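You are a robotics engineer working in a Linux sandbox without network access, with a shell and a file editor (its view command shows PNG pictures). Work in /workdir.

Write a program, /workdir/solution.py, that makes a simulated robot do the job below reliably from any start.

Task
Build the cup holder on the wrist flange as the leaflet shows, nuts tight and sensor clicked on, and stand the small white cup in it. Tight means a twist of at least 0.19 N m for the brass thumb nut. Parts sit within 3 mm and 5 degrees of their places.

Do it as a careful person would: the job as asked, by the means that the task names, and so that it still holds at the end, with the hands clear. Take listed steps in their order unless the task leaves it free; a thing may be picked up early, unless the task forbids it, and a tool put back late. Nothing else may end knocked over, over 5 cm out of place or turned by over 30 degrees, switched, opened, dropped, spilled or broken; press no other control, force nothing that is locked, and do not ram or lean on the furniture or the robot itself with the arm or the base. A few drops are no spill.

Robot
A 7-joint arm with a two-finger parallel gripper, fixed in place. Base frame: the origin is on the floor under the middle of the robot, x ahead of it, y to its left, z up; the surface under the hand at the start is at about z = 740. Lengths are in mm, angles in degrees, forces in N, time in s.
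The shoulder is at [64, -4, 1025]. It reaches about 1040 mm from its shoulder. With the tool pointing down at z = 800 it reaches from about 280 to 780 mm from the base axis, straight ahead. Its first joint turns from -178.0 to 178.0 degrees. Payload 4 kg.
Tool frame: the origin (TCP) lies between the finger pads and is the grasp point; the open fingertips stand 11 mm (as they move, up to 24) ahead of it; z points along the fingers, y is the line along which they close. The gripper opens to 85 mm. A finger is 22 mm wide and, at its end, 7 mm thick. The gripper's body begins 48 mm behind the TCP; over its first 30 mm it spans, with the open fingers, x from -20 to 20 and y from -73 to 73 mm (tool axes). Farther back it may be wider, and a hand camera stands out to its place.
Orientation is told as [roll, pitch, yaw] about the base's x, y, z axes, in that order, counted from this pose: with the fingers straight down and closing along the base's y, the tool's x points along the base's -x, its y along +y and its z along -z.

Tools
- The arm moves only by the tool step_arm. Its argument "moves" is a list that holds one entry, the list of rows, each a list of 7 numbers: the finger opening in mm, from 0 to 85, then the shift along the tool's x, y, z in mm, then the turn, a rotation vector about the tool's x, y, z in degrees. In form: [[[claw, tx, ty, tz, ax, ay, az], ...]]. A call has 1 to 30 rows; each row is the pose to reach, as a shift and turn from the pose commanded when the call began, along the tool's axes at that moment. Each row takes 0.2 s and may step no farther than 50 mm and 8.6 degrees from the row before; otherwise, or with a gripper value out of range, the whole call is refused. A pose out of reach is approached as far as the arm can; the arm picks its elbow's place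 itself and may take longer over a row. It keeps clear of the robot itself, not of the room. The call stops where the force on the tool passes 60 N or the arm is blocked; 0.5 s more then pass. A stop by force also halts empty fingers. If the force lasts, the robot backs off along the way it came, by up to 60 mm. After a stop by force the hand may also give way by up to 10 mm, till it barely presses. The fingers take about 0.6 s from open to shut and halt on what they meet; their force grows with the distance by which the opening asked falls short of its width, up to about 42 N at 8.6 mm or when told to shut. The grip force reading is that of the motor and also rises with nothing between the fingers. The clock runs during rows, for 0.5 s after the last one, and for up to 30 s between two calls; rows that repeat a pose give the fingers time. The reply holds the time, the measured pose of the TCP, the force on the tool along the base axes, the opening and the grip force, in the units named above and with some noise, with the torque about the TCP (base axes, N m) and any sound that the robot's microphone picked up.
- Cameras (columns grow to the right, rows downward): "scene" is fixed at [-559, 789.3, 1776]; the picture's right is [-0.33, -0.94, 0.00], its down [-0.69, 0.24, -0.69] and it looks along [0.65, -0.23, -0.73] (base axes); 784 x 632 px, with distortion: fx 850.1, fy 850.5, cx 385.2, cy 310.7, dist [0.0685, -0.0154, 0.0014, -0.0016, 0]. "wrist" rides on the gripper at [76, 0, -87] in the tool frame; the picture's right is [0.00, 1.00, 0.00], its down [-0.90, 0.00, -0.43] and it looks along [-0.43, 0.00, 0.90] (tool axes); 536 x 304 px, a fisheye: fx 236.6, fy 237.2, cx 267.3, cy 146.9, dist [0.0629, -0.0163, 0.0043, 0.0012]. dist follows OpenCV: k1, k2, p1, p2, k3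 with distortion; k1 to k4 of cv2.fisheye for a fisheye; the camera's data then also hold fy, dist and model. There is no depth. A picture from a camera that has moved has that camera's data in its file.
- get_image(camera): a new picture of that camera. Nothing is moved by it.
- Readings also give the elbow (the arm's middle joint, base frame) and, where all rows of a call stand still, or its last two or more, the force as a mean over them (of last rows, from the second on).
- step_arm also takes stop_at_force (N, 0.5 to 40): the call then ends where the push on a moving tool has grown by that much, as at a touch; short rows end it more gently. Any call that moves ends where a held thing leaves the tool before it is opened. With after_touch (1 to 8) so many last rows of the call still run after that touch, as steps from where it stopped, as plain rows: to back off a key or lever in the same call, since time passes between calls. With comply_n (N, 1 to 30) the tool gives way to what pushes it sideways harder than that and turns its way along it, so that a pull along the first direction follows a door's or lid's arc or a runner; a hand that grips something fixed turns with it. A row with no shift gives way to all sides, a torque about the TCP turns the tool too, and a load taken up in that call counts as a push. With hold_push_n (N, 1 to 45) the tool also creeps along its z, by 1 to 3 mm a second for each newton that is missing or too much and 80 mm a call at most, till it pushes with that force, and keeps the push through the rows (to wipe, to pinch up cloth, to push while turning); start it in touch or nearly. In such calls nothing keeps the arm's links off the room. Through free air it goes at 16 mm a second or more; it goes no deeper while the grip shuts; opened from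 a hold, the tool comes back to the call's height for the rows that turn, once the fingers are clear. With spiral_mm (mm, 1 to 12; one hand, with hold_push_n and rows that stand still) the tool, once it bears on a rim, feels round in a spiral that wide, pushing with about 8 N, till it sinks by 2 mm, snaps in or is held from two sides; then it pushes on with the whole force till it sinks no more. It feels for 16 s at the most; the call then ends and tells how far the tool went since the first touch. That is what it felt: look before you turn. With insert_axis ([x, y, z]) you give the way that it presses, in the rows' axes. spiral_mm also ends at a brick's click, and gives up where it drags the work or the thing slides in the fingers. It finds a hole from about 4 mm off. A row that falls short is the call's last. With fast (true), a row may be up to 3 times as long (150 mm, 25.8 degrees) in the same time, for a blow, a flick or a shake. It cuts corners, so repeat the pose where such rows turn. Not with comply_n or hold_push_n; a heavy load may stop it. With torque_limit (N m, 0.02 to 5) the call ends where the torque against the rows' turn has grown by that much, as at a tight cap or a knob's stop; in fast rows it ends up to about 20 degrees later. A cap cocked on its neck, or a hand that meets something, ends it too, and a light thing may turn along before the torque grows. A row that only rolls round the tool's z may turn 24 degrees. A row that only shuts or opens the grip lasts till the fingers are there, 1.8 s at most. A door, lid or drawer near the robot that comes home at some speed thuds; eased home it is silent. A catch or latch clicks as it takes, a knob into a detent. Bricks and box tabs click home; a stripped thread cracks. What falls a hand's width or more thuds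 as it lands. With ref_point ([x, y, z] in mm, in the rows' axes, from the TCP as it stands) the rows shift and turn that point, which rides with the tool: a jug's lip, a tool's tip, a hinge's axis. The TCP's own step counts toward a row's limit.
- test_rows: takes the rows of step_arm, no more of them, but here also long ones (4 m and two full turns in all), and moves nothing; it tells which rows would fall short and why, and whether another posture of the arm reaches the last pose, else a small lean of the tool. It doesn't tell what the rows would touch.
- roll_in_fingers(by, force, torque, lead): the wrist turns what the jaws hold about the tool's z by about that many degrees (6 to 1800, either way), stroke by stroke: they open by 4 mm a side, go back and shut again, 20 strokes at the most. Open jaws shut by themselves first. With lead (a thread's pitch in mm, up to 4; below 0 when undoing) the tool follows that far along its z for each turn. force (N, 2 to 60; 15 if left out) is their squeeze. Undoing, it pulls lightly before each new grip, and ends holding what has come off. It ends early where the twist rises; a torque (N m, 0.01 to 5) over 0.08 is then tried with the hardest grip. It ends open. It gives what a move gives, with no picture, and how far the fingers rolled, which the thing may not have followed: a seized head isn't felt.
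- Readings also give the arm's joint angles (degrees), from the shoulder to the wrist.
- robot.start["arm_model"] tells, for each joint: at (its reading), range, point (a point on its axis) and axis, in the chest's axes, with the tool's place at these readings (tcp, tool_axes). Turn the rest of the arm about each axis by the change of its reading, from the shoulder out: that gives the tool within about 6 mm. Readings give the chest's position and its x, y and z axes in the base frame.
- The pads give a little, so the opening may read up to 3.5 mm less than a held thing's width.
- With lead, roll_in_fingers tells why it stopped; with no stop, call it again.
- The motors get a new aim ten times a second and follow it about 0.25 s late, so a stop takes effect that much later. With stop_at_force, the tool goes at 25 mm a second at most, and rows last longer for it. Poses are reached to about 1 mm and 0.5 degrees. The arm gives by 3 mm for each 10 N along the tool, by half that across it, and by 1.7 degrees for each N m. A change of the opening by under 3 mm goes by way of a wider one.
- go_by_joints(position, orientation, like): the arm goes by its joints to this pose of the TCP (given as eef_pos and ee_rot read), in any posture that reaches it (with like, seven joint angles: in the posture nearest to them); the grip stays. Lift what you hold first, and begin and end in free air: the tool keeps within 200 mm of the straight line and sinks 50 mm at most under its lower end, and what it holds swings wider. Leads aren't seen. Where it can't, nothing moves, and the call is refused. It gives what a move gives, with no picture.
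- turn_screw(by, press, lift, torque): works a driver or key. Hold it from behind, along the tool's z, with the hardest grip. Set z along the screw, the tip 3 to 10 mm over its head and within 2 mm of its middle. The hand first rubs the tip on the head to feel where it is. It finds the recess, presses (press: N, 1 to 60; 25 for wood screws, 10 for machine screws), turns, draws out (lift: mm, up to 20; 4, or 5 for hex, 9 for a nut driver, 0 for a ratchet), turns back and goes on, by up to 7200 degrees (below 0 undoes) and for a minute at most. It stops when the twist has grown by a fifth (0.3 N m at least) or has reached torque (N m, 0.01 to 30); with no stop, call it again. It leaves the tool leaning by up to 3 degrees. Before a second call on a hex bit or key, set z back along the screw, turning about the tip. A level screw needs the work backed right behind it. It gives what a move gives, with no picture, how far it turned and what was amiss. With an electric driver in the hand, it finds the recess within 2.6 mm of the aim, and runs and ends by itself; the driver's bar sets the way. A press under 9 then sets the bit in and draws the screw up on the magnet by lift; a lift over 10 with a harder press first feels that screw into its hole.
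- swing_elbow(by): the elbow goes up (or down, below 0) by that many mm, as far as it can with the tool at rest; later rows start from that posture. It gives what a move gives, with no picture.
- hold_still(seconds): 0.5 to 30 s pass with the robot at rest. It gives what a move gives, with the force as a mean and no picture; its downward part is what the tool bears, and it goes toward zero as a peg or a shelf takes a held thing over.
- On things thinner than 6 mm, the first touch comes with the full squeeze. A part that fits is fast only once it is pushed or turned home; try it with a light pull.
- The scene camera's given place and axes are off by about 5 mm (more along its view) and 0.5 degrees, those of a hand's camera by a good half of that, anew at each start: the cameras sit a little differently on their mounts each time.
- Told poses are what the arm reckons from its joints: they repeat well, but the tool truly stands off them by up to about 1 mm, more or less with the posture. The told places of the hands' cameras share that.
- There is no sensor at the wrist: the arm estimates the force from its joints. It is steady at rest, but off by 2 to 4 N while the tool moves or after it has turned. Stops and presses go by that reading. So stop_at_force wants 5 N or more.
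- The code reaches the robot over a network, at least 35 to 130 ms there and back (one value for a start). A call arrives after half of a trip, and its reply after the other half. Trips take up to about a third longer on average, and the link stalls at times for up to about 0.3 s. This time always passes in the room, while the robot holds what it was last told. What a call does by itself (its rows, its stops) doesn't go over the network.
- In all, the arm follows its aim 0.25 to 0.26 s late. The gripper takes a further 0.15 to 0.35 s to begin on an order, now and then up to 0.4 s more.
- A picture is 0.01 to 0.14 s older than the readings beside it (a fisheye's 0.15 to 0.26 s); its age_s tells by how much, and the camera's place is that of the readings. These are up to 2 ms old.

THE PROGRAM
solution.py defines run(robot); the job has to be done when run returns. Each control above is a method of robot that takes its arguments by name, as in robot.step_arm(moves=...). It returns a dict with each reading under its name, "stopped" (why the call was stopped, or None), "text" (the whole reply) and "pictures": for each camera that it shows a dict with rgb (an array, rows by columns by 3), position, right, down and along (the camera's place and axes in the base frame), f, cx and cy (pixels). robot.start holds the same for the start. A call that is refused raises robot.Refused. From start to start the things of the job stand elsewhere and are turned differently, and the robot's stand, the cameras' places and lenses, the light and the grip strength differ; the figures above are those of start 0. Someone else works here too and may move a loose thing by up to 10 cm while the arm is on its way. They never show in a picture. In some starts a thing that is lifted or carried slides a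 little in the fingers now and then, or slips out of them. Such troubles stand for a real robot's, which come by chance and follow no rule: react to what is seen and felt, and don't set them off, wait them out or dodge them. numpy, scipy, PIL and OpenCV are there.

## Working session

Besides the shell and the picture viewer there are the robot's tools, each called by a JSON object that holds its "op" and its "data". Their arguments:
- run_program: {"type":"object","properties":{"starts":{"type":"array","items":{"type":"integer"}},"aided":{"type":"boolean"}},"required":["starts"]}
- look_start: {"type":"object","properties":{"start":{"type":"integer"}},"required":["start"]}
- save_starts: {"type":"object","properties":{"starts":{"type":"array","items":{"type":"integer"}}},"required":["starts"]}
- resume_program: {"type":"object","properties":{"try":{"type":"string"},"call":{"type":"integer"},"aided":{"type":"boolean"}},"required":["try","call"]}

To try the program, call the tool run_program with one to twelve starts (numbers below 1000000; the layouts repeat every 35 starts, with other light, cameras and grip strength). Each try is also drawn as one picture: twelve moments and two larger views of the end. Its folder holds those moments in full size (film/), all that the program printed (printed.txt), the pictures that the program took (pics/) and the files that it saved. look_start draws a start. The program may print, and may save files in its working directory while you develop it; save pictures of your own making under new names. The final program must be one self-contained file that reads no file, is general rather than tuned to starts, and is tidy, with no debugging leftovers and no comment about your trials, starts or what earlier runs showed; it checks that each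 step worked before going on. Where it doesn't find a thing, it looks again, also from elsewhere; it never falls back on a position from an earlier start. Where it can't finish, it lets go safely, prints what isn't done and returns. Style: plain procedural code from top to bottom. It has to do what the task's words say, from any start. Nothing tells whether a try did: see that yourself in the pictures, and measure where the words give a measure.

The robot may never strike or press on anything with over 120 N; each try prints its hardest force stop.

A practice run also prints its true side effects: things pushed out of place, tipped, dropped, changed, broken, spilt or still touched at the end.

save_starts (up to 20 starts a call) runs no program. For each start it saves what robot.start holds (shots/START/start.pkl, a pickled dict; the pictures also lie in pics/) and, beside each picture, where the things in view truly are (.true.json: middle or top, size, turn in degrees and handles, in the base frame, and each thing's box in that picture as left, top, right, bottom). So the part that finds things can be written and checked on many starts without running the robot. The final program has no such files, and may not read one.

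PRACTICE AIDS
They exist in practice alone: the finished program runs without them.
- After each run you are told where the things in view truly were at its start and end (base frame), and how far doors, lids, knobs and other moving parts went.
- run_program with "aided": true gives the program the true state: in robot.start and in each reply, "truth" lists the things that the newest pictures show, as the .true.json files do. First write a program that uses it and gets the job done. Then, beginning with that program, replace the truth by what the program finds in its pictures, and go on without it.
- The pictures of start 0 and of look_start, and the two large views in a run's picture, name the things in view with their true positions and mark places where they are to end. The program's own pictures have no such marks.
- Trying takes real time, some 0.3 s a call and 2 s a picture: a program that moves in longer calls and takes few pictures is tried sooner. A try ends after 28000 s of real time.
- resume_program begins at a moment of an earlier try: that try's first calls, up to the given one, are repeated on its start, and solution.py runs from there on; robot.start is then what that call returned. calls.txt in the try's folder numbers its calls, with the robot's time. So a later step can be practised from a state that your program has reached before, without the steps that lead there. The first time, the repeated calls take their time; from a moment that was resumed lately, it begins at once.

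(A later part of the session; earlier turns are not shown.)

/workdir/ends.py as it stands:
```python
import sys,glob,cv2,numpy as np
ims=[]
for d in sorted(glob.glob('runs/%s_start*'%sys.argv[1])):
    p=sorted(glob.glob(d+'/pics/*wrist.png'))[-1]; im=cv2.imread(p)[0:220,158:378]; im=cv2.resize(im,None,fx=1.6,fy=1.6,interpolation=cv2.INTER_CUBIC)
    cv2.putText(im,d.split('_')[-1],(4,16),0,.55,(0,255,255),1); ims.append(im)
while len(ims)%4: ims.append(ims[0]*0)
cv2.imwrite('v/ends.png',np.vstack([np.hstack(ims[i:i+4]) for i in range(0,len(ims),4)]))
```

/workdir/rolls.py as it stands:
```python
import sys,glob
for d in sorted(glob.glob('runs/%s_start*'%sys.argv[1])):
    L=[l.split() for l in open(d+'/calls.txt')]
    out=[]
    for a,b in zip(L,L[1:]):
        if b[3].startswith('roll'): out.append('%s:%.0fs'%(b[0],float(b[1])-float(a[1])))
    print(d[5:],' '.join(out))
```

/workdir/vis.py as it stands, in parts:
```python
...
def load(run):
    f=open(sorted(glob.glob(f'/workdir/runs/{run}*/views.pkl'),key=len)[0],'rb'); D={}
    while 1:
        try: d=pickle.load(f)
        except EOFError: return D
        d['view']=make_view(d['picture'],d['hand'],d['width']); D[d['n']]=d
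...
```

{"op": "run_program", "data": {"starts": [105,106,107,108,109,110,112,118,121,122,127,134], "aided": false}}

```text
start 105: the program ran to its end; ended at 890 s after 381 calls; force stops 0; side effects: none; picture: runs/033_start105/film.png
truly, at the start (base frame, mm): brass centring pin middle [255.0, 834.0, 760.0], turned -40.0 degrees; black spacer plate middle [277.0, 401.0, 746.0], turned 169.0 degrees; beige ring arm middle [90.0, 648.0, 750.0], turned 76.0 degrees; blue ring liner middle [479.0, 391.0, 752.0], turned -124.0 degrees; small white vanilla cup middle [400.0, 280.0, 781.0], turned -135.0 degrees; brass thumb nut middle [318.0, 605.0, 747.0], turned -83.0 degrees; brass thumb nut middle [521.0, 320.0, 747.0], turned -49.0 degrees; orange cup sensor middle [476.0, 235.0, 751.0], turned -175.0 degrees
truly, at the end (base frame, mm): brass centring pin middle [417.0, 502.0, 828.0], turned -131.0 degrees; black spacer plate middle [418.0, 502.0, 826.0], turned 135.0 degrees; beige ring arm middle [453.0, 468.0, 842.0], turned -45.0 degrees; blue ring liner middle [483.0, 438.0, 838.0], turned -44.0 degrees; small white vanilla cup middle [482.0, 438.0, 870.0], turned -42.0 degrees; brass thumb nut middle [438.0, 523.0, 851.0], turned -126.0 degrees; brass thumb nut middle [396.0, 481.0, 851.0], turned -62.0 degrees; orange cup sensor middle [449.0, 471.0, 856.0], turned -71.0 degrees; leaflet middle [531.0, 721.0, 873.0], turned -62.0 degrees; steel pin block middle [191.0, 502.0, 748.0], turned -45.0 degrees
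Trying again: the pin slipped out of the fingers
Trying again: the pin slipped out of the fingers
Trying again: the arm did not get through (stopped in row 3: the held thing left the tool; the commanded pose is now the measured one)
The cup holder is built and the cup stands in it.

start 106: the program ran to its end; ended at 1182 s after 542 calls; force stops 0; side effects: none; picture: runs/033_start106/film.png
truly, at the start (base frame, mm): brass centring pin middle [248.0, 264.0, 760.0], turned 103.0 degrees; black spacer plate middle [165.0, 565.0, 746.0], turned 132.0 degrees; beige ring arm middle [33.0, 729.0, 750.0], turned 31.0 degrees; blue ring liner middle [371.0, 241.0, 752.0], turned -55.0 degrees; small white vanilla cup middle [406.0, 500.0, 781.0], turned 34.0 degrees; brass thumb nut middle [-36.0, 510.0, 747.0], turned 170.0 degrees; brass thumb nut middle [262.0, 520.0, 747.0], turned -103.0 degrees; orange cup sensor middle [167.0, 394.0, 751.0], turned 135.0 degrees; steel pin block middle [85.0, 467.0, 748.0], turned -45.0 degrees
truly, at the end (base frame, mm): brass centring pin middle [312.0, 467.0, 828.0], turned 100.0 degrees; black spacer plate middle [312.0, 467.0, 826.0], turned 135.0 degrees; beige ring arm middle [347.0, 432.0, 842.0], turned -45.0 degrees; blue ring liner middle [377.0, 402.0, 838.0], turned 35.0 degrees; small white vanilla cup middle [375.0, 402.0, 870.0], turned 109.0 degrees; brass thumb nut middle [290.0, 445.0, 851.0], turned 88.0 degrees; brass thumb nut middle [332.0, 488.0, 851.0], turned -113.0 degrees; orange cup sensor middle [343.0, 435.0, 856.0], turned -166.0 degrees; leaflet middle [590.0, 554.0, 873.0], turned -43.0 degrees; steel pin block middle [85.0, 467.0, 748.0], turned -45.0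 degrees
Trying again: the pin slipped out of the fingers
Trying again: the first nut slipped out of the fingers
Trying again: the first nut slipped out of the fingers
The cup holder is built and the cup stands in it.

start 107: the program ran to its end; ended at 726 s after 273 calls; force stops 0; side effects: none; picture: runs/033_start107/film.png
truly, at the start (base frame, mm): brass centring pin middle [360.0, 172.0, 760.0], turned -179.0 degrees; black spacer plate middle [377.0, 590.0, 746.0], turned 123.0 degrees; beige ring arm middle [187.0, 637.0, 750.0], turned -116.0 degrees; blue ring liner middle [220.0, 399.0, 752.0], turned -14.0 degrees; small white vanilla cup middle [452.0, 410.0, 781.0], turned 1.0 degrees; brass thumb nut middle [467.0, 294.0, 747.0], turned -36.0 degrees; brass thumb nut middle [613.0, 280.0, 747.0], turned 152.0 degrees; orange cup sensor middle [355.0, 285.0, 751.0], turned 15.0 degrees
truly, at the end (base frame, mm): brass centring pin middle [382.0, 467.0, 828.0], turned -165.0 degrees; black spacer plate middle [382.0, 467.0, 826.0], turned 135.0 degrees; beige ring arm middle [417.0, 432.0, 842.0], turned -45.0 degrees; blue ring liner middle [447.0, 402.0, 838.0], turned 46.0 degrees; small white vanilla cup middle [448.0, 402.0, 870.0], turned 131.0 degrees; brass thumb nut middle [361.0, 445.0, 851.0], turned -59.0 degrees; brass thumb nut middle [403.0, 488.0, 851.0], turned 145.0 degrees; orange cup sensor middle [413.0, 436.0, 856.0], turned 105.0 degrees; leaflet middle [583.0, 656.0, 873.0], turned -51.0 degrees; steel pin block middle [156.0, 467.0, 748.0], turned -45.0 degrees
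The cup holder is built and the cup stands in it.

start 108: the program ran to its end; ended at 1046 s after 484 calls; force stops 0; side effects: none; picture: runs/033_start108/film.png
truly, at the start (base frame, mm): brass centring pin middle [-9.0, 636.0, 760.0], turned 20.0 degrees; black spacer plate middle [-142.0, 711.0, 746.0], turned 119.0 degrees; beige ring arm middle [83.0, 743.0, 750.0], turned 103.0 degrees; blue ring liner middle [155.0, 402.0, 752.0], turned 130.0 degrees; small white vanilla cup middle [353.0, 607.0, 781.0], turned 66.0 degrees; brass thumb nut middle [358.0, 406.0, 747.0], turned -9.0 degrees; brass thumb nut middle [476.0, 213.0, 747.0], turned 70.0 degrees; orange cup sensor middle [137.0, 525.0, 751.0], turned -98.0 degrees
truly, at the end (base frame, mm): brass centring pin middle [241.0, 538.0, 828.0], turned 138.0 degrees; black spacer plate middle [241.0, 538.0, 826.0], turned 135.0 degrees; beige ring arm middle [276.0, 503.0, 842.0], turned -45.0 degrees; blue ring liner middle [306.0, 473.0, 838.0], turned -164.0 degrees; small white vanilla cup middle [305.0, 472.0, 870.0], turned -52.0 degrees; brass thumb nut middle [262.0, 559.0, 851.0], turned -87.0 degrees; brass thumb nut middle [219.0, 516.0, 851.0], turned 53.0 degrees; orange cup sensor middle [272.0, 507.0, 856.0], turned -8.0 degrees; leaflet middle [542.0, 674.0, 873.0], turned -44.0 degrees; steel pin block middle [14.0, 537.0, 748.0], turned -45.0 degrees
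Trying again: the pin slipped out of the fingers
Trying again: the spacer slipped out of the fingers
Trying again: the liner has shifted in the fingers
Trying again: the cup slipped out of the fingers
The cup holder is built and the cup stands in it.

start 109: the program ran to its end; ended at 914 s after 407 calls; force stops 0; side effects: none; picture: runs/033_start109/film.png
truly, at the start (base frame, mm): brass centring pin middle [247.0, 519.0, 760.0], turned 128.0 degrees; black spacer plate middle [135.0, 648.0, 746.0], turned -136.0 degrees; beige ring arm middle [249.0, 734.0, 750.0], turned -158.0 degrees; blue ring liner middle [289.0, 474.0, 752.0], turned 38.0 degrees; small white vanilla cup middle [427.0, 312.0, 781.0], turned -174.0 degrees; brass thumb nut middle [479.0, 433.0, 747.0], turned 146.0 degrees; brass thumb nut middle [531.0, 495.0, 747.0], turned 122.0 degrees; orange cup sensor middle [457.0, 220.0, 751.0], turned -80.0 degrees; steel pin block middle [156.0, 537.0, 748.0], turned -45.0 degrees
truly, at the end (base frame, mm): brass centring pin middle [382.0, 538.0, 828.0], turned -33.0 degrees; black spacer plate middle [382.0, 538.0, 826.0], turned 135.0 degrees; beige ring arm middle [417.0, 502.0, 842.0], turned -45.0 degrees; blue ring liner middle [446.0, 473.0, 838.0], turned 98.0 degrees; small white vanilla cup middle [447.0, 472.0, 870.0], turned -84.0 degrees; brass thumb nut middle [361.0, 516.0, 851.0], turned 123.0 degrees; brass thumb nut middle [403.0, 559.0, 851.0], turned 87.0 degrees; orange cup sensor middle [413.0, 506.0, 856.0], turned 40.0 degrees; leaflet middle [640.0, 666.0, 873.0], turned -35.0 degrees; steel pin block middle [156.0, 537.0, 748.0], turned -45.0 degrees
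Trying again: the pin slipped out of the fingers
Trying again: the pin slipped out of the fingers
Trying again: the spacer has shifted in the fingers
The cup holder is built and the cup stands in it.

start 110: the program ran to its end; ended at 1155 s after 306 calls; force stops 0; side effects: none; picture: runs/033_start110/film.png
truly, at the start (base frame, mm): brass centring pin middle [103.0, 637.0, 760.0], turned 98.0 degrees; black spacer plate middle [295.0, 562.0, 746.0], turned -27.0 degrees; beige ring arm middle [168.0, 812.0, 750.0], turned 106.0 degrees; blue ring liner middle [510.0, 454.0, 752.0], turned 99.0 degrees; small white vanilla cup middle [636.0, 146.0, 781.0], turned 22.0 degrees; brass thumb nut middle [459.0, 145.0, 747.0], turned 79.0 degrees; brass thumb nut middle [280.0, 377.0, 747.0], turned 49.0 degrees; orange cup sensor middle [498.0, 338.0, 751.0], turned -130.0 degrees
truly, at the end (base frame, mm): brass centring pin middle [382.0, 467.0, 828.0], turned 54.0 degrees; black spacer plate middle [382.0, 467.0, 826.0], turned -45.0 degrees; beige ring arm middle [416.0, 432.0, 842.0], turned -45.0 degrees; blue ring liner middle [447.0, 402.0, 838.0], turned -170.0 degrees; small white vanilla cup middle [446.0, 402.0, 870.0], turned 142.0 degrees; brass thumb nut middle [361.0, 445.0, 851.0], turned 83.0 degrees; brass thumb nut middle [403.0, 488.0, 851.0], turned -6.0 degrees; orange cup sensor middle [413.0, 436.0, 856.0], turned 19.0 degrees; leaflet middle [593.0, 659.0, 873.0], turned -53.0 degrees; steel pin block middle [156.0, 467.0, 748.0], turned -45.0 degrees
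The cup holder is built and the cup stands in it.

start 112: the program ran to its end; ended at 768 s after 305 calls; force stops 0; side effects: none; picture: runs/033_start112/film.png
truly, at the start (base frame, mm): brass centring pin middle [92.0, 596.0, 760.0], turned -10.0 degrees; black spacer plate middle [230.0, 513.0, 746.0], turned -164.0 degrees; beige ring arm middle [237.0, 701.0, 750.0], turned -43.0 degrees; blue ring liner middle [448.0, 172.0, 752.0], turned -16.0 degrees; small white vanilla cup middle [467.0, 363.0, 781.0], turned -40.0 degrees; brass thumb nut middle [438.0, 541.0, 747.0], turned 165.0 degrees; brass thumb nut middle [371.0, 512.0, 747.0], turned 54.0 degrees; orange cup sensor middle [496.0, 302.0, 751.0], turned 72.0 degrees; steel pin block middle [191.0, 431.0, 748.0], turned -45.0 degrees
truly, at the end (base frame, mm): brass centring pin middle [417.0, 432.0, 828.0], turned -55.0 degrees; black spacer plate middle [418.0, 432.0, 826.0], turned 135.0 degrees; beige ring arm middle [452.0, 397.0, 842.0], turned -45.0 degrees; blue ring liner middle [483.0, 368.0, 838.0], turned 89.0 degrees; small white vanilla cup middle [483.0, 366.0, 870.0], turned 121.0 degrees; brass thumb nut middle [438.0, 453.0, 851.0], turned 124.0 degrees; brass thumb nut middle [396.0, 410.0, 851.0], turned -51.0 degrees; orange cup sensor middle [449.0, 401.0, 856.0], turned 117.0 degrees; leaflet middle [607.0, 642.0, 873.0], turned -44.0 degrees; steel pin block middle [191.0, 431.0, 748.0], turned -45.0 degrees
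The cup holder is built and the cup stands in it.

start 118: the program ran to its end; ended at 379 s after 306 calls; force stops 0; side effects: holder pin on the floor; picture: runs/033_start118/film.png
truly, at the start (base frame, mm): brass centring pin middle [56.0, 708.0, 760.0], turned 85.0 degrees; black spacer plate middle [65.0, 572.0, 746.0], turned 140.0 degrees; beige ring arm middle [205.0, 679.0, 750.0], turned 37.0 degrees; blue ring liner middle [572.0, 336.0, 752.0], turned 80.0 degrees; small white vanilla cup middle [410.0, 424.0, 781.0], turned -108.0 degrees; brass thumb nut middle [221.0, 494.0, 747.0], turned 168.0 degrees; brass thumb nut middle [248.0, 330.0, 747.0], turned -1.0 degrees; orange cup sensor middle [503.0, 191.0, 751.0], turned 77.0 degrees
truly, at the end (base frame, mm): black spacer plate middle [65.0, 572.0, 746.0], turned 140.0 degrees; beige ring arm middle [205.0, 679.0, 750.0], turned 37.0 degrees; blue ring liner middle [572.0, 336.0, 752.0], turned 80.0 degrees; small white vanilla cup middle [439.0, 316.0, 781.0], turned -53.0 degrees; brass thumb nut middle [221.0, 494.0, 747.0], turned 168.0 degrees; brass thumb nut middle [248.0, 330.0, 747.0], turned -1.0 degrees; orange cup sensor middle [503.0, 191.0, 751.0], turned 77.0 degrees
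Trying again: the pin slipped out of the fingers
Trying again: the pin is not in sight
Trying again: the pin is not in sight
Trying again: the pin is not in sight
Stopped: the pin could not be mounted
Not done: pin, spacer, arm, first nut, second nut, sensor, liner, cup

start 121: the program ran to its end; ended at 929 s after 407 calls; force stops 0; side effects: none; picture: runs/033_start121/film.png
truly, at the start (base frame, mm): brass centring pin middle [254.0, 741.0, 760.0], turned 113.0 degrees; black spacer plate middle [5.0, 526.0, 746.0], turned -135.0 degrees; beige ring arm middle [262.0, 586.0, 750.0], turned 34.0 degrees; blue ring liner middle [384.0, 183.0, 752.0], turned 79.0 degrees; small white vanilla cup middle [491.0, 249.0, 781.0], turned -65.0 degrees; brass thumb nut middle [280.0, 376.0, 747.0], turned -135.0 degrees; brass thumb nut middle [492.0, 90.0, 747.0], turned -121.0 degrees; orange cup sensor middle [411.0, 261.0, 751.0], turned -64.0 degrees
truly, at the end (base frame, mm): brass centring pin middle [347.0, 432.0, 828.0], turned -44.0 degrees; black spacer plate middle [347.0, 432.0, 826.0], turned 135.0 degrees; beige ring arm middle [382.0, 397.0, 842.0], turned -45.0 degrees; blue ring liner middle [412.0, 368.0, 838.0], turned -176.0 degrees; small white vanilla cup middle [412.0, 367.0, 870.0], turned 39.0 degrees; brass thumb nut middle [368.0, 453.0, 851.0], turned -171.0 degrees; brass thumb nut middle [325.0, 410.0, 851.0], turned -113.0 degrees; orange cup sensor middle [378.0, 401.0, 856.0], turned 27.0 degrees; leaflet middle [521.0, 672.0, 873.0], turned -46.0 degrees; steel pin block middle [120.0, 431.0, 748.0], turned -45.0 degrees
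Trying again: the pin slipped out of the fingers
Trying again: the arm slipped out of the fingers
Trying again: the arm slipped out of the fingers
The cup holder is built and the cup stands in it.

start 122: the program ran to its end; ended at 749 s after 285 calls; force stops 0; side effects: none; picture: runs/033_start122/film.png
truly, at the start (base frame, mm): brass centring pin middle [141.0, 614.0, 760.0], turned -35.0 degrees; black spacer plate middle [54.0, 549.0, 746.0], turned 173.0 degrees; beige ring arm middle [315.0, 628.0, 750.0], turned -49.0 degrees; blue ring liner middle [300.0, 272.0, 752.0], turned 34.0 degrees; small white vanilla cup middle [490.0, 321.0, 781.0], turned -109.0 degrees; brass thumb nut middle [284.0, 518.0, 747.0], turned 122.0 degrees; brass thumb nut middle [610.0, 218.0, 747.0], turned -44.0 degrees; orange cup sensor middle [429.0, 393.0, 751.0], turned 74.0 degrees
truly, at the end (base frame, mm): brass centring pin middle [347.0, 432.0, 828.0], turned -65.0 degrees; black spacer plate middle [346.0, 432.0, 826.0], turned 135.0 degrees; beige ring arm middle [382.0, 397.0, 842.0], turned -45.0 degrees; blue ring liner middle [412.0, 367.0, 838.0], turned 124.0 degrees; small white vanilla cup middle [412.0, 367.0, 870.0], turned 11.0 degrees; brass thumb nut middle [368.0, 453.0, 851.0], turned 51.0 degrees; brass thumb nut middle [325.0, 410.0, 851.0], turned -41.0 degrees; orange cup sensor middle [378.0, 401.0, 856.0], turned -123.0 degrees; leaflet middle [641.0, 474.0, 873.0], turned -44.0 degrees; steel pin block middle [120.0, 431.0, 748.0], turned -45.0 degrees
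Trying again: the arm slipped out of the fingers
The cup holder is built and the cup stands in it.

start 127: the program ran to its end; ended at 797 s after 316 calls; force stops 0; side effects: none; picture: runs/033_start127/film.png
truly, at the start (base frame, mm): brass centring pin middle [112.0, 672.0, 760.0], turned 23.0 degrees; black spacer plate middle [98.0, 453.0, 746.0], turned 138.0 degrees; beige ring arm middle [-8.0, 837.0, 750.0], turned 64.0 degrees; blue ring liner middle [257.0, 240.0, 752.0], turned 14.0 degrees; small white vanilla cup middle [349.0, 478.0, 781.0], turned 57.0 degrees; brass thumb nut middle [363.0, 376.0, 747.0], turned -153.0 degrees; brass thumb nut middle [383.0, 574.0, 747.0], turned -127.0 degrees; orange cup sensor middle [300.0, 662.0, 751.0], turned -135.0 degrees
truly, at the end (base frame, mm): brass centring pin middle [240.0, 537.0, 828.0], turned -22.0 degrees; black spacer plate middle [240.0, 537.0, 826.0], turned 135.0 degrees; beige ring arm middle [275.0, 502.0, 842.0], turned -45.0 degrees; blue ring liner middle [305.0, 473.0, 838.0], turned 88.0 degrees; small white vanilla cup middle [305.0, 473.0, 870.0], turned 135.0 degrees; brass thumb nut middle [219.0, 516.0, 851.0], turned 157.0 degrees; brass thumb nut middle [262.0, 559.0, 851.0], turned -176.0 degrees; orange cup sensor middle [271.0, 506.0, 856.0], turned -79.0 degrees; leaflet middle [450.0, 732.0, 873.0], turned -53.0 degrees; steel pin block middle [14.0, 537.0, 748.0], turned -45.0 degrees
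The cup holder is built and the cup stands in it.

start 134: the program ran to its end; ended at 707 s after 273 calls; force stops 0; side effects: none; picture: runs/033_start134/film.png
truly, at the start (base frame, mm): brass centring pin middle [293.0, 171.0, 760.0], turned 176.0 degrees; black spacer plate middle [54.0, 660.0, 746.0], turned -69.0 degrees; beige ring arm middle [227.0, 552.0, 750.0], turned 54.0 degrees; blue ring liner middle [448.0, 371.0, 752.0], turned 171.0 degrees; small white vanilla cup middle [403.0, 98.0, 781.0], turned 18.0 degrees; brass thumb nut middle [72.0, 366.0, 747.0], turned -67.0 degrees; brass thumb nut middle [500.0, 213.0, 747.0], turned -67.0 degrees; orange cup sensor middle [505.0, 272.0, 751.0], turned 105.0 degrees; steel pin block middle [85.0, 467.0, 748.0], turned -45.0 degrees
truly, at the end (base frame, mm): brass centring pin middle [311.0, 467.0, 828.0], turned -170.0 degrees; black spacer plate middle [312.0, 467.0, 826.0], turned -45.0 degrees; beige ring arm middle [346.0, 432.0, 842.0], turned -45.0 degrees; blue ring liner middle [376.0, 402.0, 838.0], turned 169.0 degrees; small white vanilla cup middle [377.0, 402.0, 870.0], turned 138.0 degrees; brass thumb nut middle [290.0, 445.0, 851.0], turned -136.0 degrees; brass thumb nut middle [332.0, 488.0, 851.0], turned -74.0 degrees; orange cup sensor middle [342.0, 436.0, 856.0], turned -149.0 degrees; leaflet middle [564.0, 639.0, 873.0], turned -45.0 degrees; steel pin block middle [85.0, 467.0, 748.0], turned -45.0 degrees
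Trying again: the arm slipped out of the fingers
The cup holder is built and the cup stands in it.
```

```bash
cd /workdir; python rolls.py 033; python ends.py 033; head -80 runs/033_start118/calls.txt | cut -c1-200; cat strip.py; cat replay.py | head -60
```

```text
033_start105 269:64s 270:72s 271:50s 280:12s 301:62s 302:72s 303:49s 312:12s
033_start106 428:63s 429:72s 430:49s 439:12s 460:64s 461:60s 462:55s 473:27s
033_start107 161:62s 162:72s 163:51s 172:12s 193:62s 194:72s 195:50s 204:12s
033_start108 256:63s 257:72s 258:50s 267:13s 291:63s 292:72s 293:50s 302:12s
033_start109 294:62s 295:72s 296:49s 305:12s 326:62s 327:60s 328:63s 337:12s
033_start110 163:63s 164:72s 165:62s 166:71s 176:69s 185:45s 194:13s 215:62s 216:72s 217:61s 218:66s 227:71s 237:13s
033_start112 191:63s 192:72s 193:49s 202:12s 223:63s 224:73s 225:41s 235:11s
033_start118 
033_start121 290:62s 291:72s 292:50s 301:12s 325:64s 326:59s 327:55s 338:12s
033_start122 173:63s 174:72s 175:49s 184:13s 205:63s 206:72s 207:50s 216:13s
033_start127 182:62s 183:72s 184:50s 193:11s 217:62s 218:72s 219:49s 228:12s
033_start134 159:62s 160:72s 161:50s 170:12s 191:64s 192:60s 193:54s 204:12s
1 3.0 s go_by_joints
2 4.3 s hold_still
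3 4.4 s get_image
4 4.5 s test_rows
5 6.8 s step_arm
6 7.9 s hold_still
7 8.0 s get_image
8 8.1 s test_rows
9 10.5 s step_arm
10 11.6 s hold_still
11 11.7 s get_image
12 11.8 s test_rows
13 14.1 s step_arm
14 15.2 s hold_still
15 15.3 s get_image
16 15.4 s test_rows
17 20.0 s step_arm
18 21.1 s hold_still
19 21.1 s get_image
20 21.2 s test_rows
21 23.6 s step_arm
22 24.7 s hold_still
23 24.8 s get_image
24 24.9 s test_rows
25 27.3 s step_arm
26 28.4 s hold_still
27 28.4 s get_image
28 28.9 s test_rows
29 33.5 s step_arm
30 34.3 s step_arm
31 35.4 s hold_still
32 35.5 s get_image
33 35.6 s test_rows
34 38.4 s step_arm
35 39.5 s hold_still
36 39.5 s get_image
37 39.6 s test_rows
38 42.4 s step_arm
39 43.5 s hold_still
40 43.6 s get_image
41 43.7 s test_rows
42 46.5 s step_arm
43 47.6 s hold_still
44 47.6 s get_image
45 53.8 s swing_elbow
46 53.9 s test_rows
47 56.2 s step_arm
48 57.2 s hold_still
49 57.3 s get_image
50 57.5 s test_rows
51 58.9 s step_arm
52 60.0 s hold_still
53 60.1 s get_image
54 63.7 s step_arm
55 65.6 s step_arm
56 68.2 s step_arm
57 69.8 s test_rows
58 72.2 s step_arm
59 73.8 s step_arm
60 76.9 s step_arm
61 77.7 s step_arm
62 79.1 s step_arm
63 80.5 s step_arm
64 81.0 s test_rows
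65 85.2 s step_arm
66 86.3 s hold_still
67 86.4 s get_image
68 86.7 s test_rows
69 88.3 s step_arm
70 89.4 s hold_still
71 89.5 s get_image
72 91.7 s step_arm
73 93.1 s step_arm
74 95.7 s step_arm
75 97.3 s test_rows
76 101.2 s step_arm
77 101.3 s test_rows
78 106.0 s step_arm
79 107.1 s step_arm
80 108.2 s hold_still
import sys,glob,cv2,numpy as np
d=glob.glob('runs/'+sys.argv[1])[0]; lo,hi=int(sys.argv[2]),int(sys.argv[3]); ims=[]
for p in sorted(glob.glob(d+'/pics/*wrist.png')):
    n=int(p.split('/')[-1][:3])
    if lo<=n<=hi:
        im=cv2.imread(p)[20:290,118:418]; im=cv2.resize(im,None,fx=1.1,fy=1.1,interpolation=cv2.INTER_CUBIC); cv2.putText(im,str(n),(4,16),0,.55,(0,255,255),1); ims.append(im)
while len(ims)%5: ims.append(ims[0]*0)
cv2.imwrite('v/strip.png',np.vstack([np.hstack(ims[i:i+5]) for i in range(0,len(ims),5)]))
from vis import *
import json
CAM=np.array([[0,1,0],[-.9,0,-.43],[-.43,0,.9]]).T; u,_,v=np.linalg.svd(CAM); CAM=u@v
def pic(d,n,opening=85):
    p='%s/pics/%03d_wrist'%(d,n); j=json.load(open(p+'.json')); j['rgb']=cv2.imread(p+'.png')[:,:,::-1]
    for k in ('position','right','down','along'): j[k]=np.array(j[k])
    v=make_view(j,None,opening); T=v['axes']@CAM.T
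    v['hand']=pose_of(v['position']-T@[76,0,-87],T@DOWN); return v
def setup(run):
    d=glob.glob('runs/'+run)[0]; ns=[int(p.split('/')[-1][:3]) for p in sorted(glob.glob(d+'/pics/*wrist.png'))][1:]
    vs=[pic(d,n) for n in ns[:12]]; far=[v for v in vs if v['hand'][2]>1040]; close=[v for v in vs if abs(v['hand'][2]-940)<5]
    sc=json.load(open(d+'/pics/000_scene.json')); p,a=np.array(sc['position']),np.array(sc['along'])
    places.clear(); mounted.clear()
    state.update(mount=np.zeros(6),held=None,shoulder=np.array([64.,-4,1025]),centre=p+a*(740-p[2])/a[2],aim=close[-1]['hand'])
    doubtful.clear(); S.sweep=lambda *a:list(far); S.views_round=lambda *a:close; S.survey(); return d,ns
```

View /workdir/runs/033_start118/film.png

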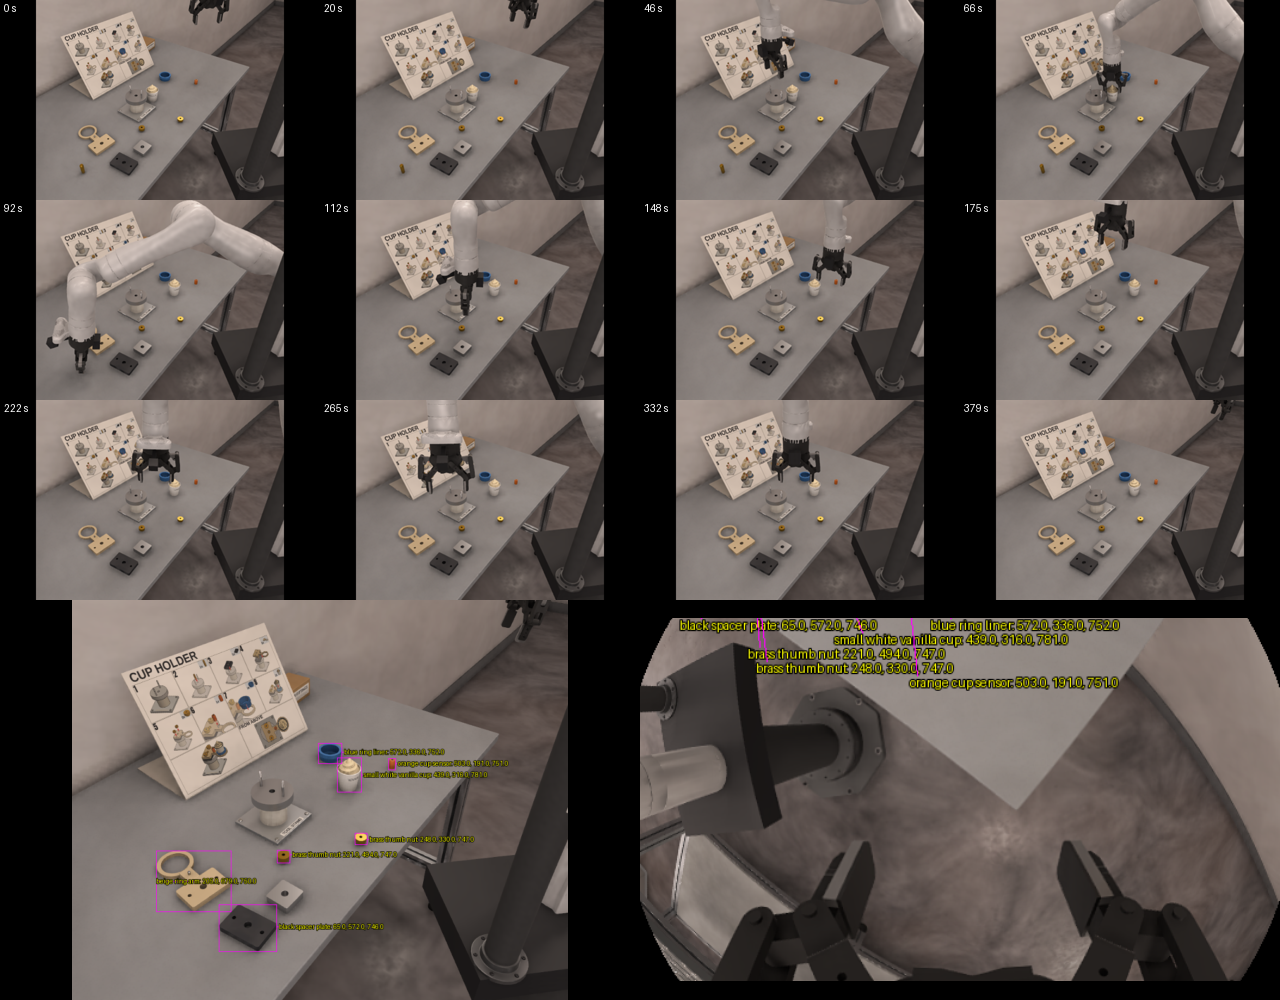

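```bash
cd /workdir && sed -n 64,110p runs/033_start118/calls.txt | tr '\n' ';'; echo; ls runs/033_start118/pics | head -50 | tr '\n' ' '; ls runs/033_start118/film; cat runs/033_start118/printed.txt; python strip.py 033_start118 14 23; python - <<'EOF'
import json,glob
for p in sorted(glob.glob('/workdir/runs/033_start118/pics/*wrist.json'))[12:24]:
    j=json.load(open(p)); print(p[-14:], j['position'], j['along'])
EOF
```

```text
64 81.0 s test_rows;65 85.2 s step_arm;66 86.3 s hold_still;67 86.4 s get_image;68 86.7 s test_rows;69 88.3 s step_arm;70 89.4 s hold_still;71 89.5 s get_image;72 91.7 s step_arm;73 93.1 s step_arm;74 95.7 s step_arm;75 97.3 s test_rows;76 101.2 s step_arm;77 101.3 s test_rows;78 106.0 s step_arm;79 107.1 s step_arm;80 108.2 s hold_still;81 108.3 s get_image;82 108.4 s test_rows;83 111.6 s step_arm;84 112.7 s hold_still;85 112.8 s get_image;86 112.8 s test_rows;87 116.0 s step_arm;88 117.1 s hold_still;89 117.2 s get_image;90 117.4 s test_rows;91 122.0 s step_arm;92 123.3 s step_arm;93 124.4 s hold_still;94 124.5 s get_image;95 124.6 s test_rows;96 127.8 s step_arm;97 128.9 s hold_still;98 129.0 s get_image;99 129.1 s test_rows;100 132.3 s step_arm;101 133.4 s hold_still;102 133.5 s get_image;103 133.7 s test_rows;104 138.3 s step_arm;105 139.0 s step_arm;106 140.1 s hold_still;107 140.2 s get_image;108 140.3 s test_rows;109 143.5 s step_arm;110 144.6 s hold_still;
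000_scene.json 000_scene.png 000_wrist.json 000_wrist.png 003_wrist.json 003_wrist.png 008_wrist.json 008_wrist.png 012_wrist.json 012_wrist.png 017_wrist.json 017_wrist.png 022_wrist.json 022_wrist.png 026_wrist.json 026_wrist.png 031_wrist.json 031_wrist.png 037_wrist.json 037_wrist.png 042_wrist.json 042_wrist.png 046_wrist.json 046_wrist.png 051_wrist.json 051_wrist.png 057_wrist.json 057_wrist.png 062_wrist.json 062_wrist.png 080_wrist.json 080_wrist.png 084_wrist.json 084_wrist.png 097_wrist.json 097_wrist.png 102_wrist.json 102_wrist.png 106_wrist.json 106_wrist.png 112_wrist.json 112_wrist.png 117_wrist.json 117_wrist.png 121_wrist.json 121_wrist.png 127_wrist.json 127_wrist.png 131_wrist.json 131_wrist.png 00_0s.png
01_20s.png
02_46s.png
03_66s.png
04_92s.png
05_112s.png
06_148s.png
07_175s.png
08_222s.png
09_265s.png
10_332s.png
11_379s.png
Trying again: the pin slipped out of the fingers
Trying again: the pin is not in sight
Trying again: the pin is not in sight
Trying again: the pin is not in sight
Stopped: the pin could not be mounted
Not done: pin, spacer, arm, first nut, second nut, sensor, liner, cup
057_wrist.json [484.4, 404.5, 1003.3] [-0.4171, 0.1125, -0.9018]
062_wrist.json [485.1, 405.2, 943.2] [-0.4165, 0.111, -0.9023]
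080_wrist.json [55.2, 768.5, 1014.6] [0.001, -0.2706, -0.9627]
084_wrist.json [56.0, 764.3, 918.3] [0.0025, -0.2633, -0.9647]
097_wrist.json [58.0, 468.6, 1003.2] [0.417, -0.0989, -0.9035]
102_wrist.json [183.8, 548.4, 1003.2] [-0.0889, -0.4178, -0.9041]
106_wrist.json [264.7, 421.1, 1003.2] [-0.4198, 0.0959, -0.9026]
112_wrist.json [86.2, 461.3, 1106.4] [0.4211, -0.0946, -0.9021]
117_wrist.json [177.8, 519.2, 1105.9] [-0.094, -0.4209, -0.9023]
121_wrist.json [235.5, 427.8, 1106.2] [-0.4171, 0.0943, -0.904]
127_wrist.json [170.7, 363.9, 1003.3] [0.3604, -0.2302, -0.904]
131_wrist.json [316.4, 395.9, 1003.2] [-0.2279, -0.3605, -0.9045]
```

View /workdir/v/ends.png

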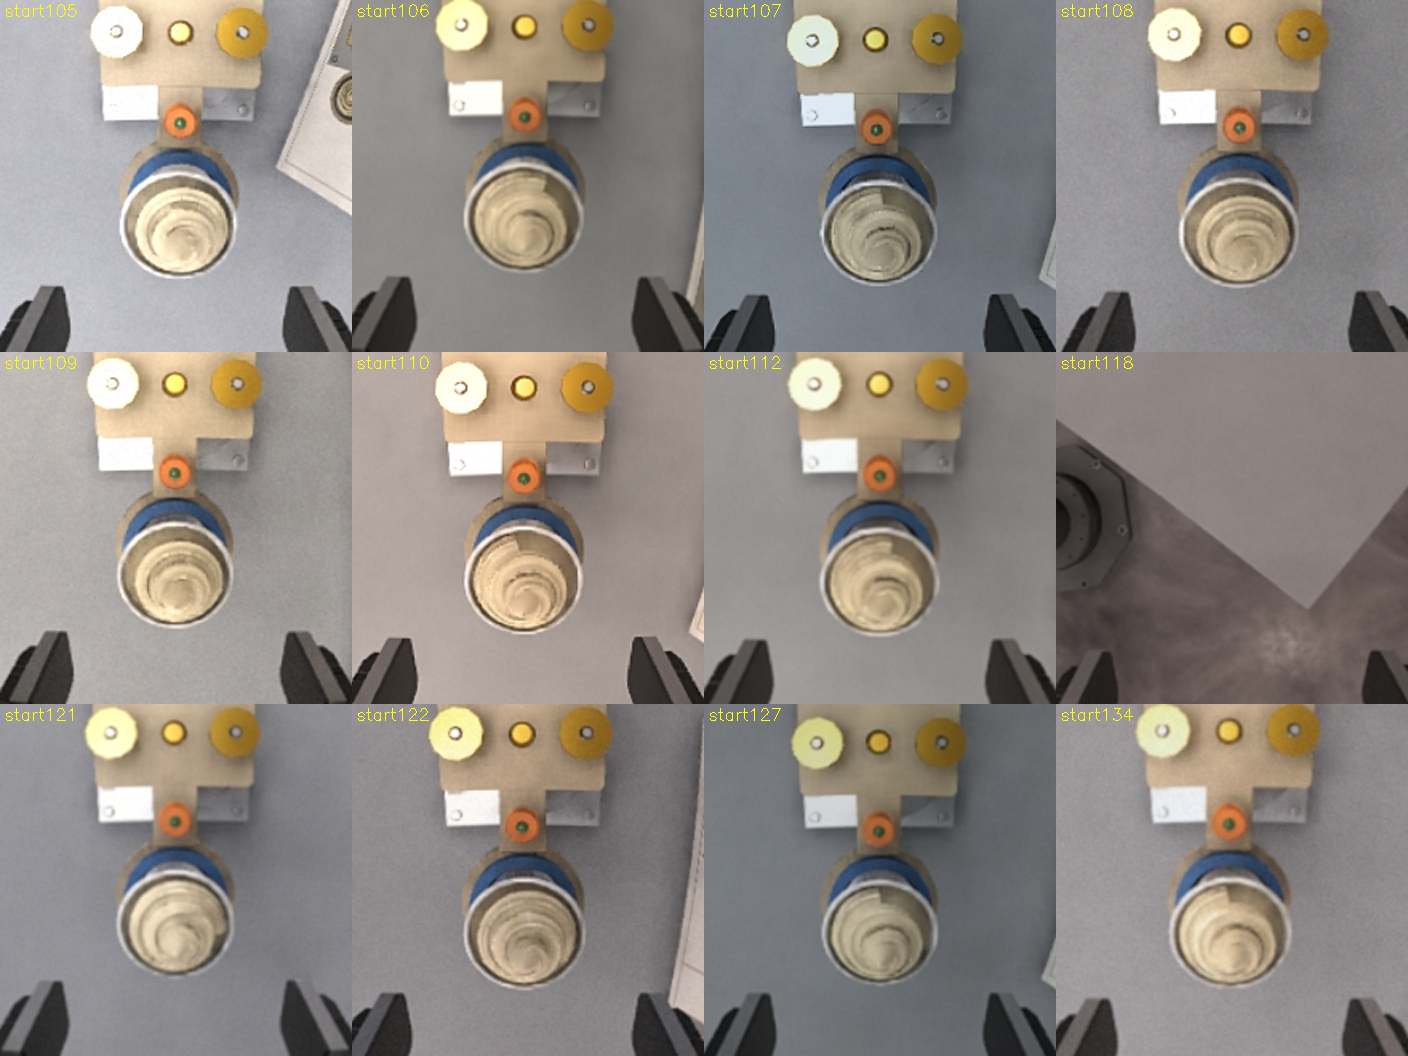

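```bash
cd /workdir && for f in runs/*/out.txt; do grep -l "slipped" $f; done | tr '\n' ' '; echo; grep -h "slipped\|left the tool" runs/*/printed.txt | sort | uniq -c; python - <<'EOF'
import glob,re
for f in sorted(glob.glob('/workdir/runs/*/out.txt')):
    L=open(f).read().split('\n')
    for i,l in enumerate(L):
        if 'TROUBLE' in l and 'slipped' in l:
            prev=[x for x in L[max(0,i-4):i] if ' F ' in x][-1:]
            nxt=[x for x in L[i:] if x.startswith('# examined')][:3]
            print(f.split('/')[-2], l[10:40], '|', prev[0][:130] if prev else '', '|', [x[11:80] for x in nxt[:2]])
EOF
```

```text
runs/017_start28/out.txt runs/017_start3/out.txt runs/021_start102/out.txt runs/021_start15/out.txt runs/021_start27/out.txt runs/021_start3/out.txt runs/021_start7/out.txt runs/021_start9/out.txt 
      1 Trying again: the arm did not get through (stopped in row 1: the held thing left the tool; the commanded pose is now the measured one)
      1 Trying again: the arm did not get through (stopped in row 3: the held thing left the tool; the commanded pose is now the measured one)
     12 Trying again: the arm slipped out of the fingers
      2 Trying again: the cup slipped out of the fingers
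      9 Trying again: the first nut slipped out of the fingers
      3 Trying again: the liner slipped out of the fingers
     11 Trying again: the pin slipped out of the fingers
      3 Trying again: the sensor slipped out of the fingers
      3 Trying again: the spacer slipped out of the fingers
      1 cycle 0 the liner slipped out of the fingers from [155.0, 402.0, 752.0] hand [155.  402.9 887.2] now [160.0, 401.0, 752.0] tilt 0
      1 cycle 1 the nut slipped out of the fingers from [358.0, 406.0, 747.0] hand [357.6 406.3 917.7] now [305.0, 443.0, 747.0] tilt 180
      1 cycle 10 the liner slipped out of the fingers from [231.0, 489.0, 752.0] hand [231.7 490.  877.4] now [233.0, 488.0, 752.0] tilt 0
      1 cycle 12 the liner slipped out of the fingers from [372.0, 165.0, 752.0] hand [408.3 384.5 930.4] now [400.0, 253.0, 752.0] tilt 0
      1 cycle 12 the pin slipped out of the fingers from [98.0, 596.0, 760.0] hand [ 98.1 596.8 914. ] now [89.0, 596.0, 746.0] tilt 90
      1 cycle 13 the liner slipped out of the fingers from [451.0, 169.0, 752.0] hand [451.1 169.3 929.5] now [444.0, 173.0, 752.0] tilt 0
      1 cycle 3 the nut slipped out of the fingers from [476.0, 213.0, 747.0] hand [321.4 475.8 925.1] now [305.0, 443.0, 747.0] tilt 180
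      1 cycle 3 the nut slipped out of the fingers from [610.0, 218.0, 747.0] hand [611.2 219.3 881.4] now [626.0, 333.0, 747.0] tilt 0
      1 cycle 5 the pin slipped out of the fingers from [104.0, 651.0, 760.0] hand [357.9 490.7 942.4] now [218.0, 565.0, 746.0] tilt 90
      1 cycle 6 the liner slipped out of the fingers from [161.0, 402.0, 752.0] hand [240.7 537.3 930.1] now [153.0, 443.0, 752.0] tilt 0
      1 cycle 6 the liner slipped out of the fingers from [225.0, 491.0, 752.0] hand [225.6 490.5 925.4] now [230.0, 489.0, 752.0] tilt 0
      1 cycle 8 the pin slipped out of the fingers from [142.0, 614.0, 760.0] hand [323.3 466.7 944.4] now [194.0, 560.0, 746.0] tilt 90
      1 cycle 9 the cup slipped out of the fingers from [491.0, 360.0, 781.0] hand [491.  360.3 954.6] now [469.0, 385.0, 766.0] tilt 81
      1 cycle 9 the nut slipped out of the fingers from [592.0, 340.0, 747.0] hand [592.  340.5 907.8] now [622.0, 293.0, 747.0] tilt 180
      1 up 683.3 [512.6, 404.3, 846.8] [6.1, -0.1, -45.2] F [3.7, -0.5, 0.3] T [-0.29, 0.51, -0.06] w 30.4 27.0 j7 75.7 ['stops so far: 2, the hardest at 62 N', 'stopped in row 2: the held thing left the tool; the commanded pose is now the measured one']
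017_start28 the spacer slipped out of the  | #     pick_up>move>follow 196.3 [44.1, 639.4, 885.0] [-0.3, 0.0, -157.5] F [-1.5, -1.5, 3.6] Tz -0.2 w 0.0 31.5 j [13, -63] ['stop | []
017_start3 the arm slipped out of the fin | #     pick_up>move>follow 168.5 [92.1, 709.3, 916.8] [0.2, 10.0, -76.6] F [0.2, 0.5, -0.3] Tz 0.06 w 0.0 34.4 j [6, 20] ['heard: t | []
021_start102 the arm slipped out of the fin | #     insert>travel>follow 202.9 [140.8, 613.7, 922.0] [0.0, 0.3, 164.0] F [1.4, 0.1, -0.9] Tz -0.2 w 0.0 27.0 j [8, -6, 77, -95]  | ['arm [103.85 586.9  740.     0.    -0.   131.5 ] 0.92', 'first nut [253.14 415.69 752.25  90.     0.    69.62] 0.75']
021_start102 the first nut slipped out of t | #     pick_up>move>follow 260.0 [242.1, 422.1, 871.5] [0.1, 0.2, -105.2] F [2.1, -0.3, 1.5] Tz 0.08 w 0.0 23.8 j [-15, 10, 50, -1] | ['first nut [253.14 415.69 752.25  90.     0.    69.62] 0.75', 'first nut [262.89 448.18 740.     0.    -0.     0.  ] 0.97']
021_start102 the first nut slipped out of t | #     pick_up>move>follow 334.5 [263.0, 447.8, 924.2] [0.0, 0.1, -120.1] F [-0.1, -1.8, -1.0] Tz -0.05 w 0.0 27.3 j [6, -3, 61, -3 | ['first nut [262.9  447.63 740.     0.    -0.     0.  ] 0.99']
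021_start15 the first nut slipped out of t | #     put_down>move>follow 71.9 [257.9, 464.3, 788.7] [-0.2, 4.6, -112.8] F [1.3, 0.6, -0.6] Tz 0.05 w 0.0 22.4 j [13, -16, 36, 14 | ['first nut [259.   467.18 740.     0.    -0.     0.  ] 0.99', 'spacer [320.78 740.73 740.     0.    -0.     6.22] 0.94']
021_start15 the arm slipped out of the fin | #     pick_up>move>follow 295.3 [43.0, 678.3, 893.5] [0.1, -0.1, 49.7] F [0.6, 0.5, -1.5] Tz 0.01 w 0.0 23.0 j [-37, 33, 87, 127]  | ['arm [ 26.35 657.52 740.     0.    -0.    49.96] 0.99']
021_start27 the pin slipped out of the fin | #     pick_up>move>follow 92.7 [433.1, 472.3, 896.0] [0.2, 0.2, -120.2] F [1.0, -0.7, 0.0] Tz -0.07 w 0.0 23.1 j [-12, 10, 70, 2]  | ['pin [432.62 471.51 746.    90.     0.    23.47] 0.76', 'pin [469.54 414.55 740.     0.    -0.     0.  ] 0.88']
021_start27 the pin slipped out of the fin | #     pick_up>move>follow 170.8 [469.7, 416.0, 887.1] [0.1, 0.3, -135.1] F [1.9, 0.0, 2.6] Tz -0.1 w 0.0 23.4 j [-14, 11, 66, -8]  | ['pin [ 487.93  378.41  746.     90.      0.   -153.47] 0.72', 'pin [ 487.98  378.41  746.     90.      0.   -153.66] 0.73']
021_start27 the arm slipped out of the fin | #     pick_up>move>follow 374.1 [-13.4, 665.1, 892.1] [-0.2, 0.0, 138.8] F [1.3, -0.4, 1.5] Tz -0.21 w 0.0 23.2 j [42, -35, 86, -1 | ['arm [ 11.41 643.17 740.     0.    -0.   137.14] 0.95', 'liner [376.7  471.51 833.73   0.    -0.   -45.05] 0.42']
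021_start27 the liner slipped out of the f | #     insert>move>follow 1357.5 [376.5, 471.9, 888.1] [0.0, -0.2, -45.4] F [2.7, 1.6, 1.4] Tz 0.29 w 9.1 0.9 j [-29, 23, 67, 63] [ | ['liner [376.7  471.51 833.73   0.    -0.   -45.05] 0.42', 'liner [376.66 471.36 833.74   0.    -0.   -45.05] 0.41']
021_start3 the spacer slipped out of the  | #     pick_up>move>follow 156.2 [-144.3, 707.6, 794.9] [0.1, 20.5, -129.5] F [-1.8, 0.3, -1.2] Tz -0.28 w 0.0 32.6 j [-2, 22, 62,  | ['spacer [-130.79  705.79  740.      0.     -0.     44.93] 0.86', 'arm [111.13 629.43 740.     0.    -0.   129.81] 0.89']
021_start3 the arm slipped out of the fin | #     put_down>travel>follow 253.2 [88.3, 610.1, 922.4] [0.1, 10.5, -138.9] F [-2.1, -0.3, 0.0] Tz 0.0 w 0.0 34.4 j [21, -7, 62, - | ['arm [111.13 629.43 740.     0.    -0.   129.81] 0.89']
021_start7 the pin slipped out of the fin | #     insert>travel>follow 101.5 [346.3, 493.8, 943.6] [-0.1, 0.1, -122.8] F [2.6, -1.0, 0.9] Tz 0.13 w 0.0 16.3 j [-11, 7, 73, -7 | ['pin [392.91 486.87 819.01   0.    -0.     0.  ] 0.26', 'pin [ 194.77  573.09  746.     90.      0.   -108.57] 0.76']
021_start7 the liner slipped out of the f | #     insert>travel>follow 2907.5 [472.7, 260.6, 929.0] [0.1, -0.3, -100.7] F [0.1, 1.4, 1.1] Tz 0.22 w 0.0 16.8 j [-20, 12, 63, 3 | ['liner [462.43 204.35 740.     0.    -0.     0.  ] 1.0', 'liner [481.08 365.99 823.77   0.    -0.   -44.87] 0.3']
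021_start7 the liner slipped out of the f | #     insert>travel>follow 3044.0 [483.6, 363.4, 929.6] [0.0, 0.0, -48.6] F [-1.5, 2.4, 1.1] Tz -0.15 w 10.0 1.8 j [-31, 22, 72, 7 | ['liner [481.08 365.99 823.77   0.    -0.   -44.87] 0.3', 'liner [483.37 365.24 831.75   0.    -0.   -44.87] 0.27']
021_start9 the first nut slipped out of t | #     pick_up>move>follow 170.1 [429.6, 495.6, 879.0] [0.0, 0.1, -120.1] F [-0.1, -0.5, 1.1] Tz 0.03 w 0.0 21.7 j [-6, 5, 70, 4] [ | ['first nut [460.2  457.35 754.6  180.     0.   180.  ] 0.75', 'first nut [460.24 457.51 754.6  180.     0.   180.  ] 0.77']
021_start9 the first nut slipped out of t | #     put_down>travel>follow 275.5 [358.6, 252.2, 916.7] [-0.1, 0.1, 163.7] F [-1.9, 0.6, -3.4] Tz -0.58 w 0.0 20.8 j [53, -25, 56 | ['first nut None 0', 'first nut [502.66 207.76 754.6  180.     0.   180.  ] 0.75']
021_start9 the first nut slipped out of t | #     pick_up>move>follow 386.4 [358.0, 250.4, 912.6] [0.0, -29.9, 134.4] F [0.6, 0.2, 0.0] Tz 0.06 w 0.0 24.2 j [11, -34, 67, -43 | ['first nut [312.42 270.21 740.     0.    -0.     0.  ] 0.97', 'first nut [ 368.37  453.45  845.66    0.     -0.   -135.01] 0.29']
021_start9 the first nut slipped out of t | #     insert>travel>follow 419.8 [368.3, 453.8, 922.8] [0.2, -0.1, -135.2] F [-1.0, 0.8, -0.5] Tz -0.09 w 0.0 21.0 j [-1, 1, 67, - | ['first nut [ 368.37  453.45  845.66    0.     -0.   -135.01] 0.29', 'first nut [361.04 392.97 856.25  90.     0.    -6.84] 0.32']
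```

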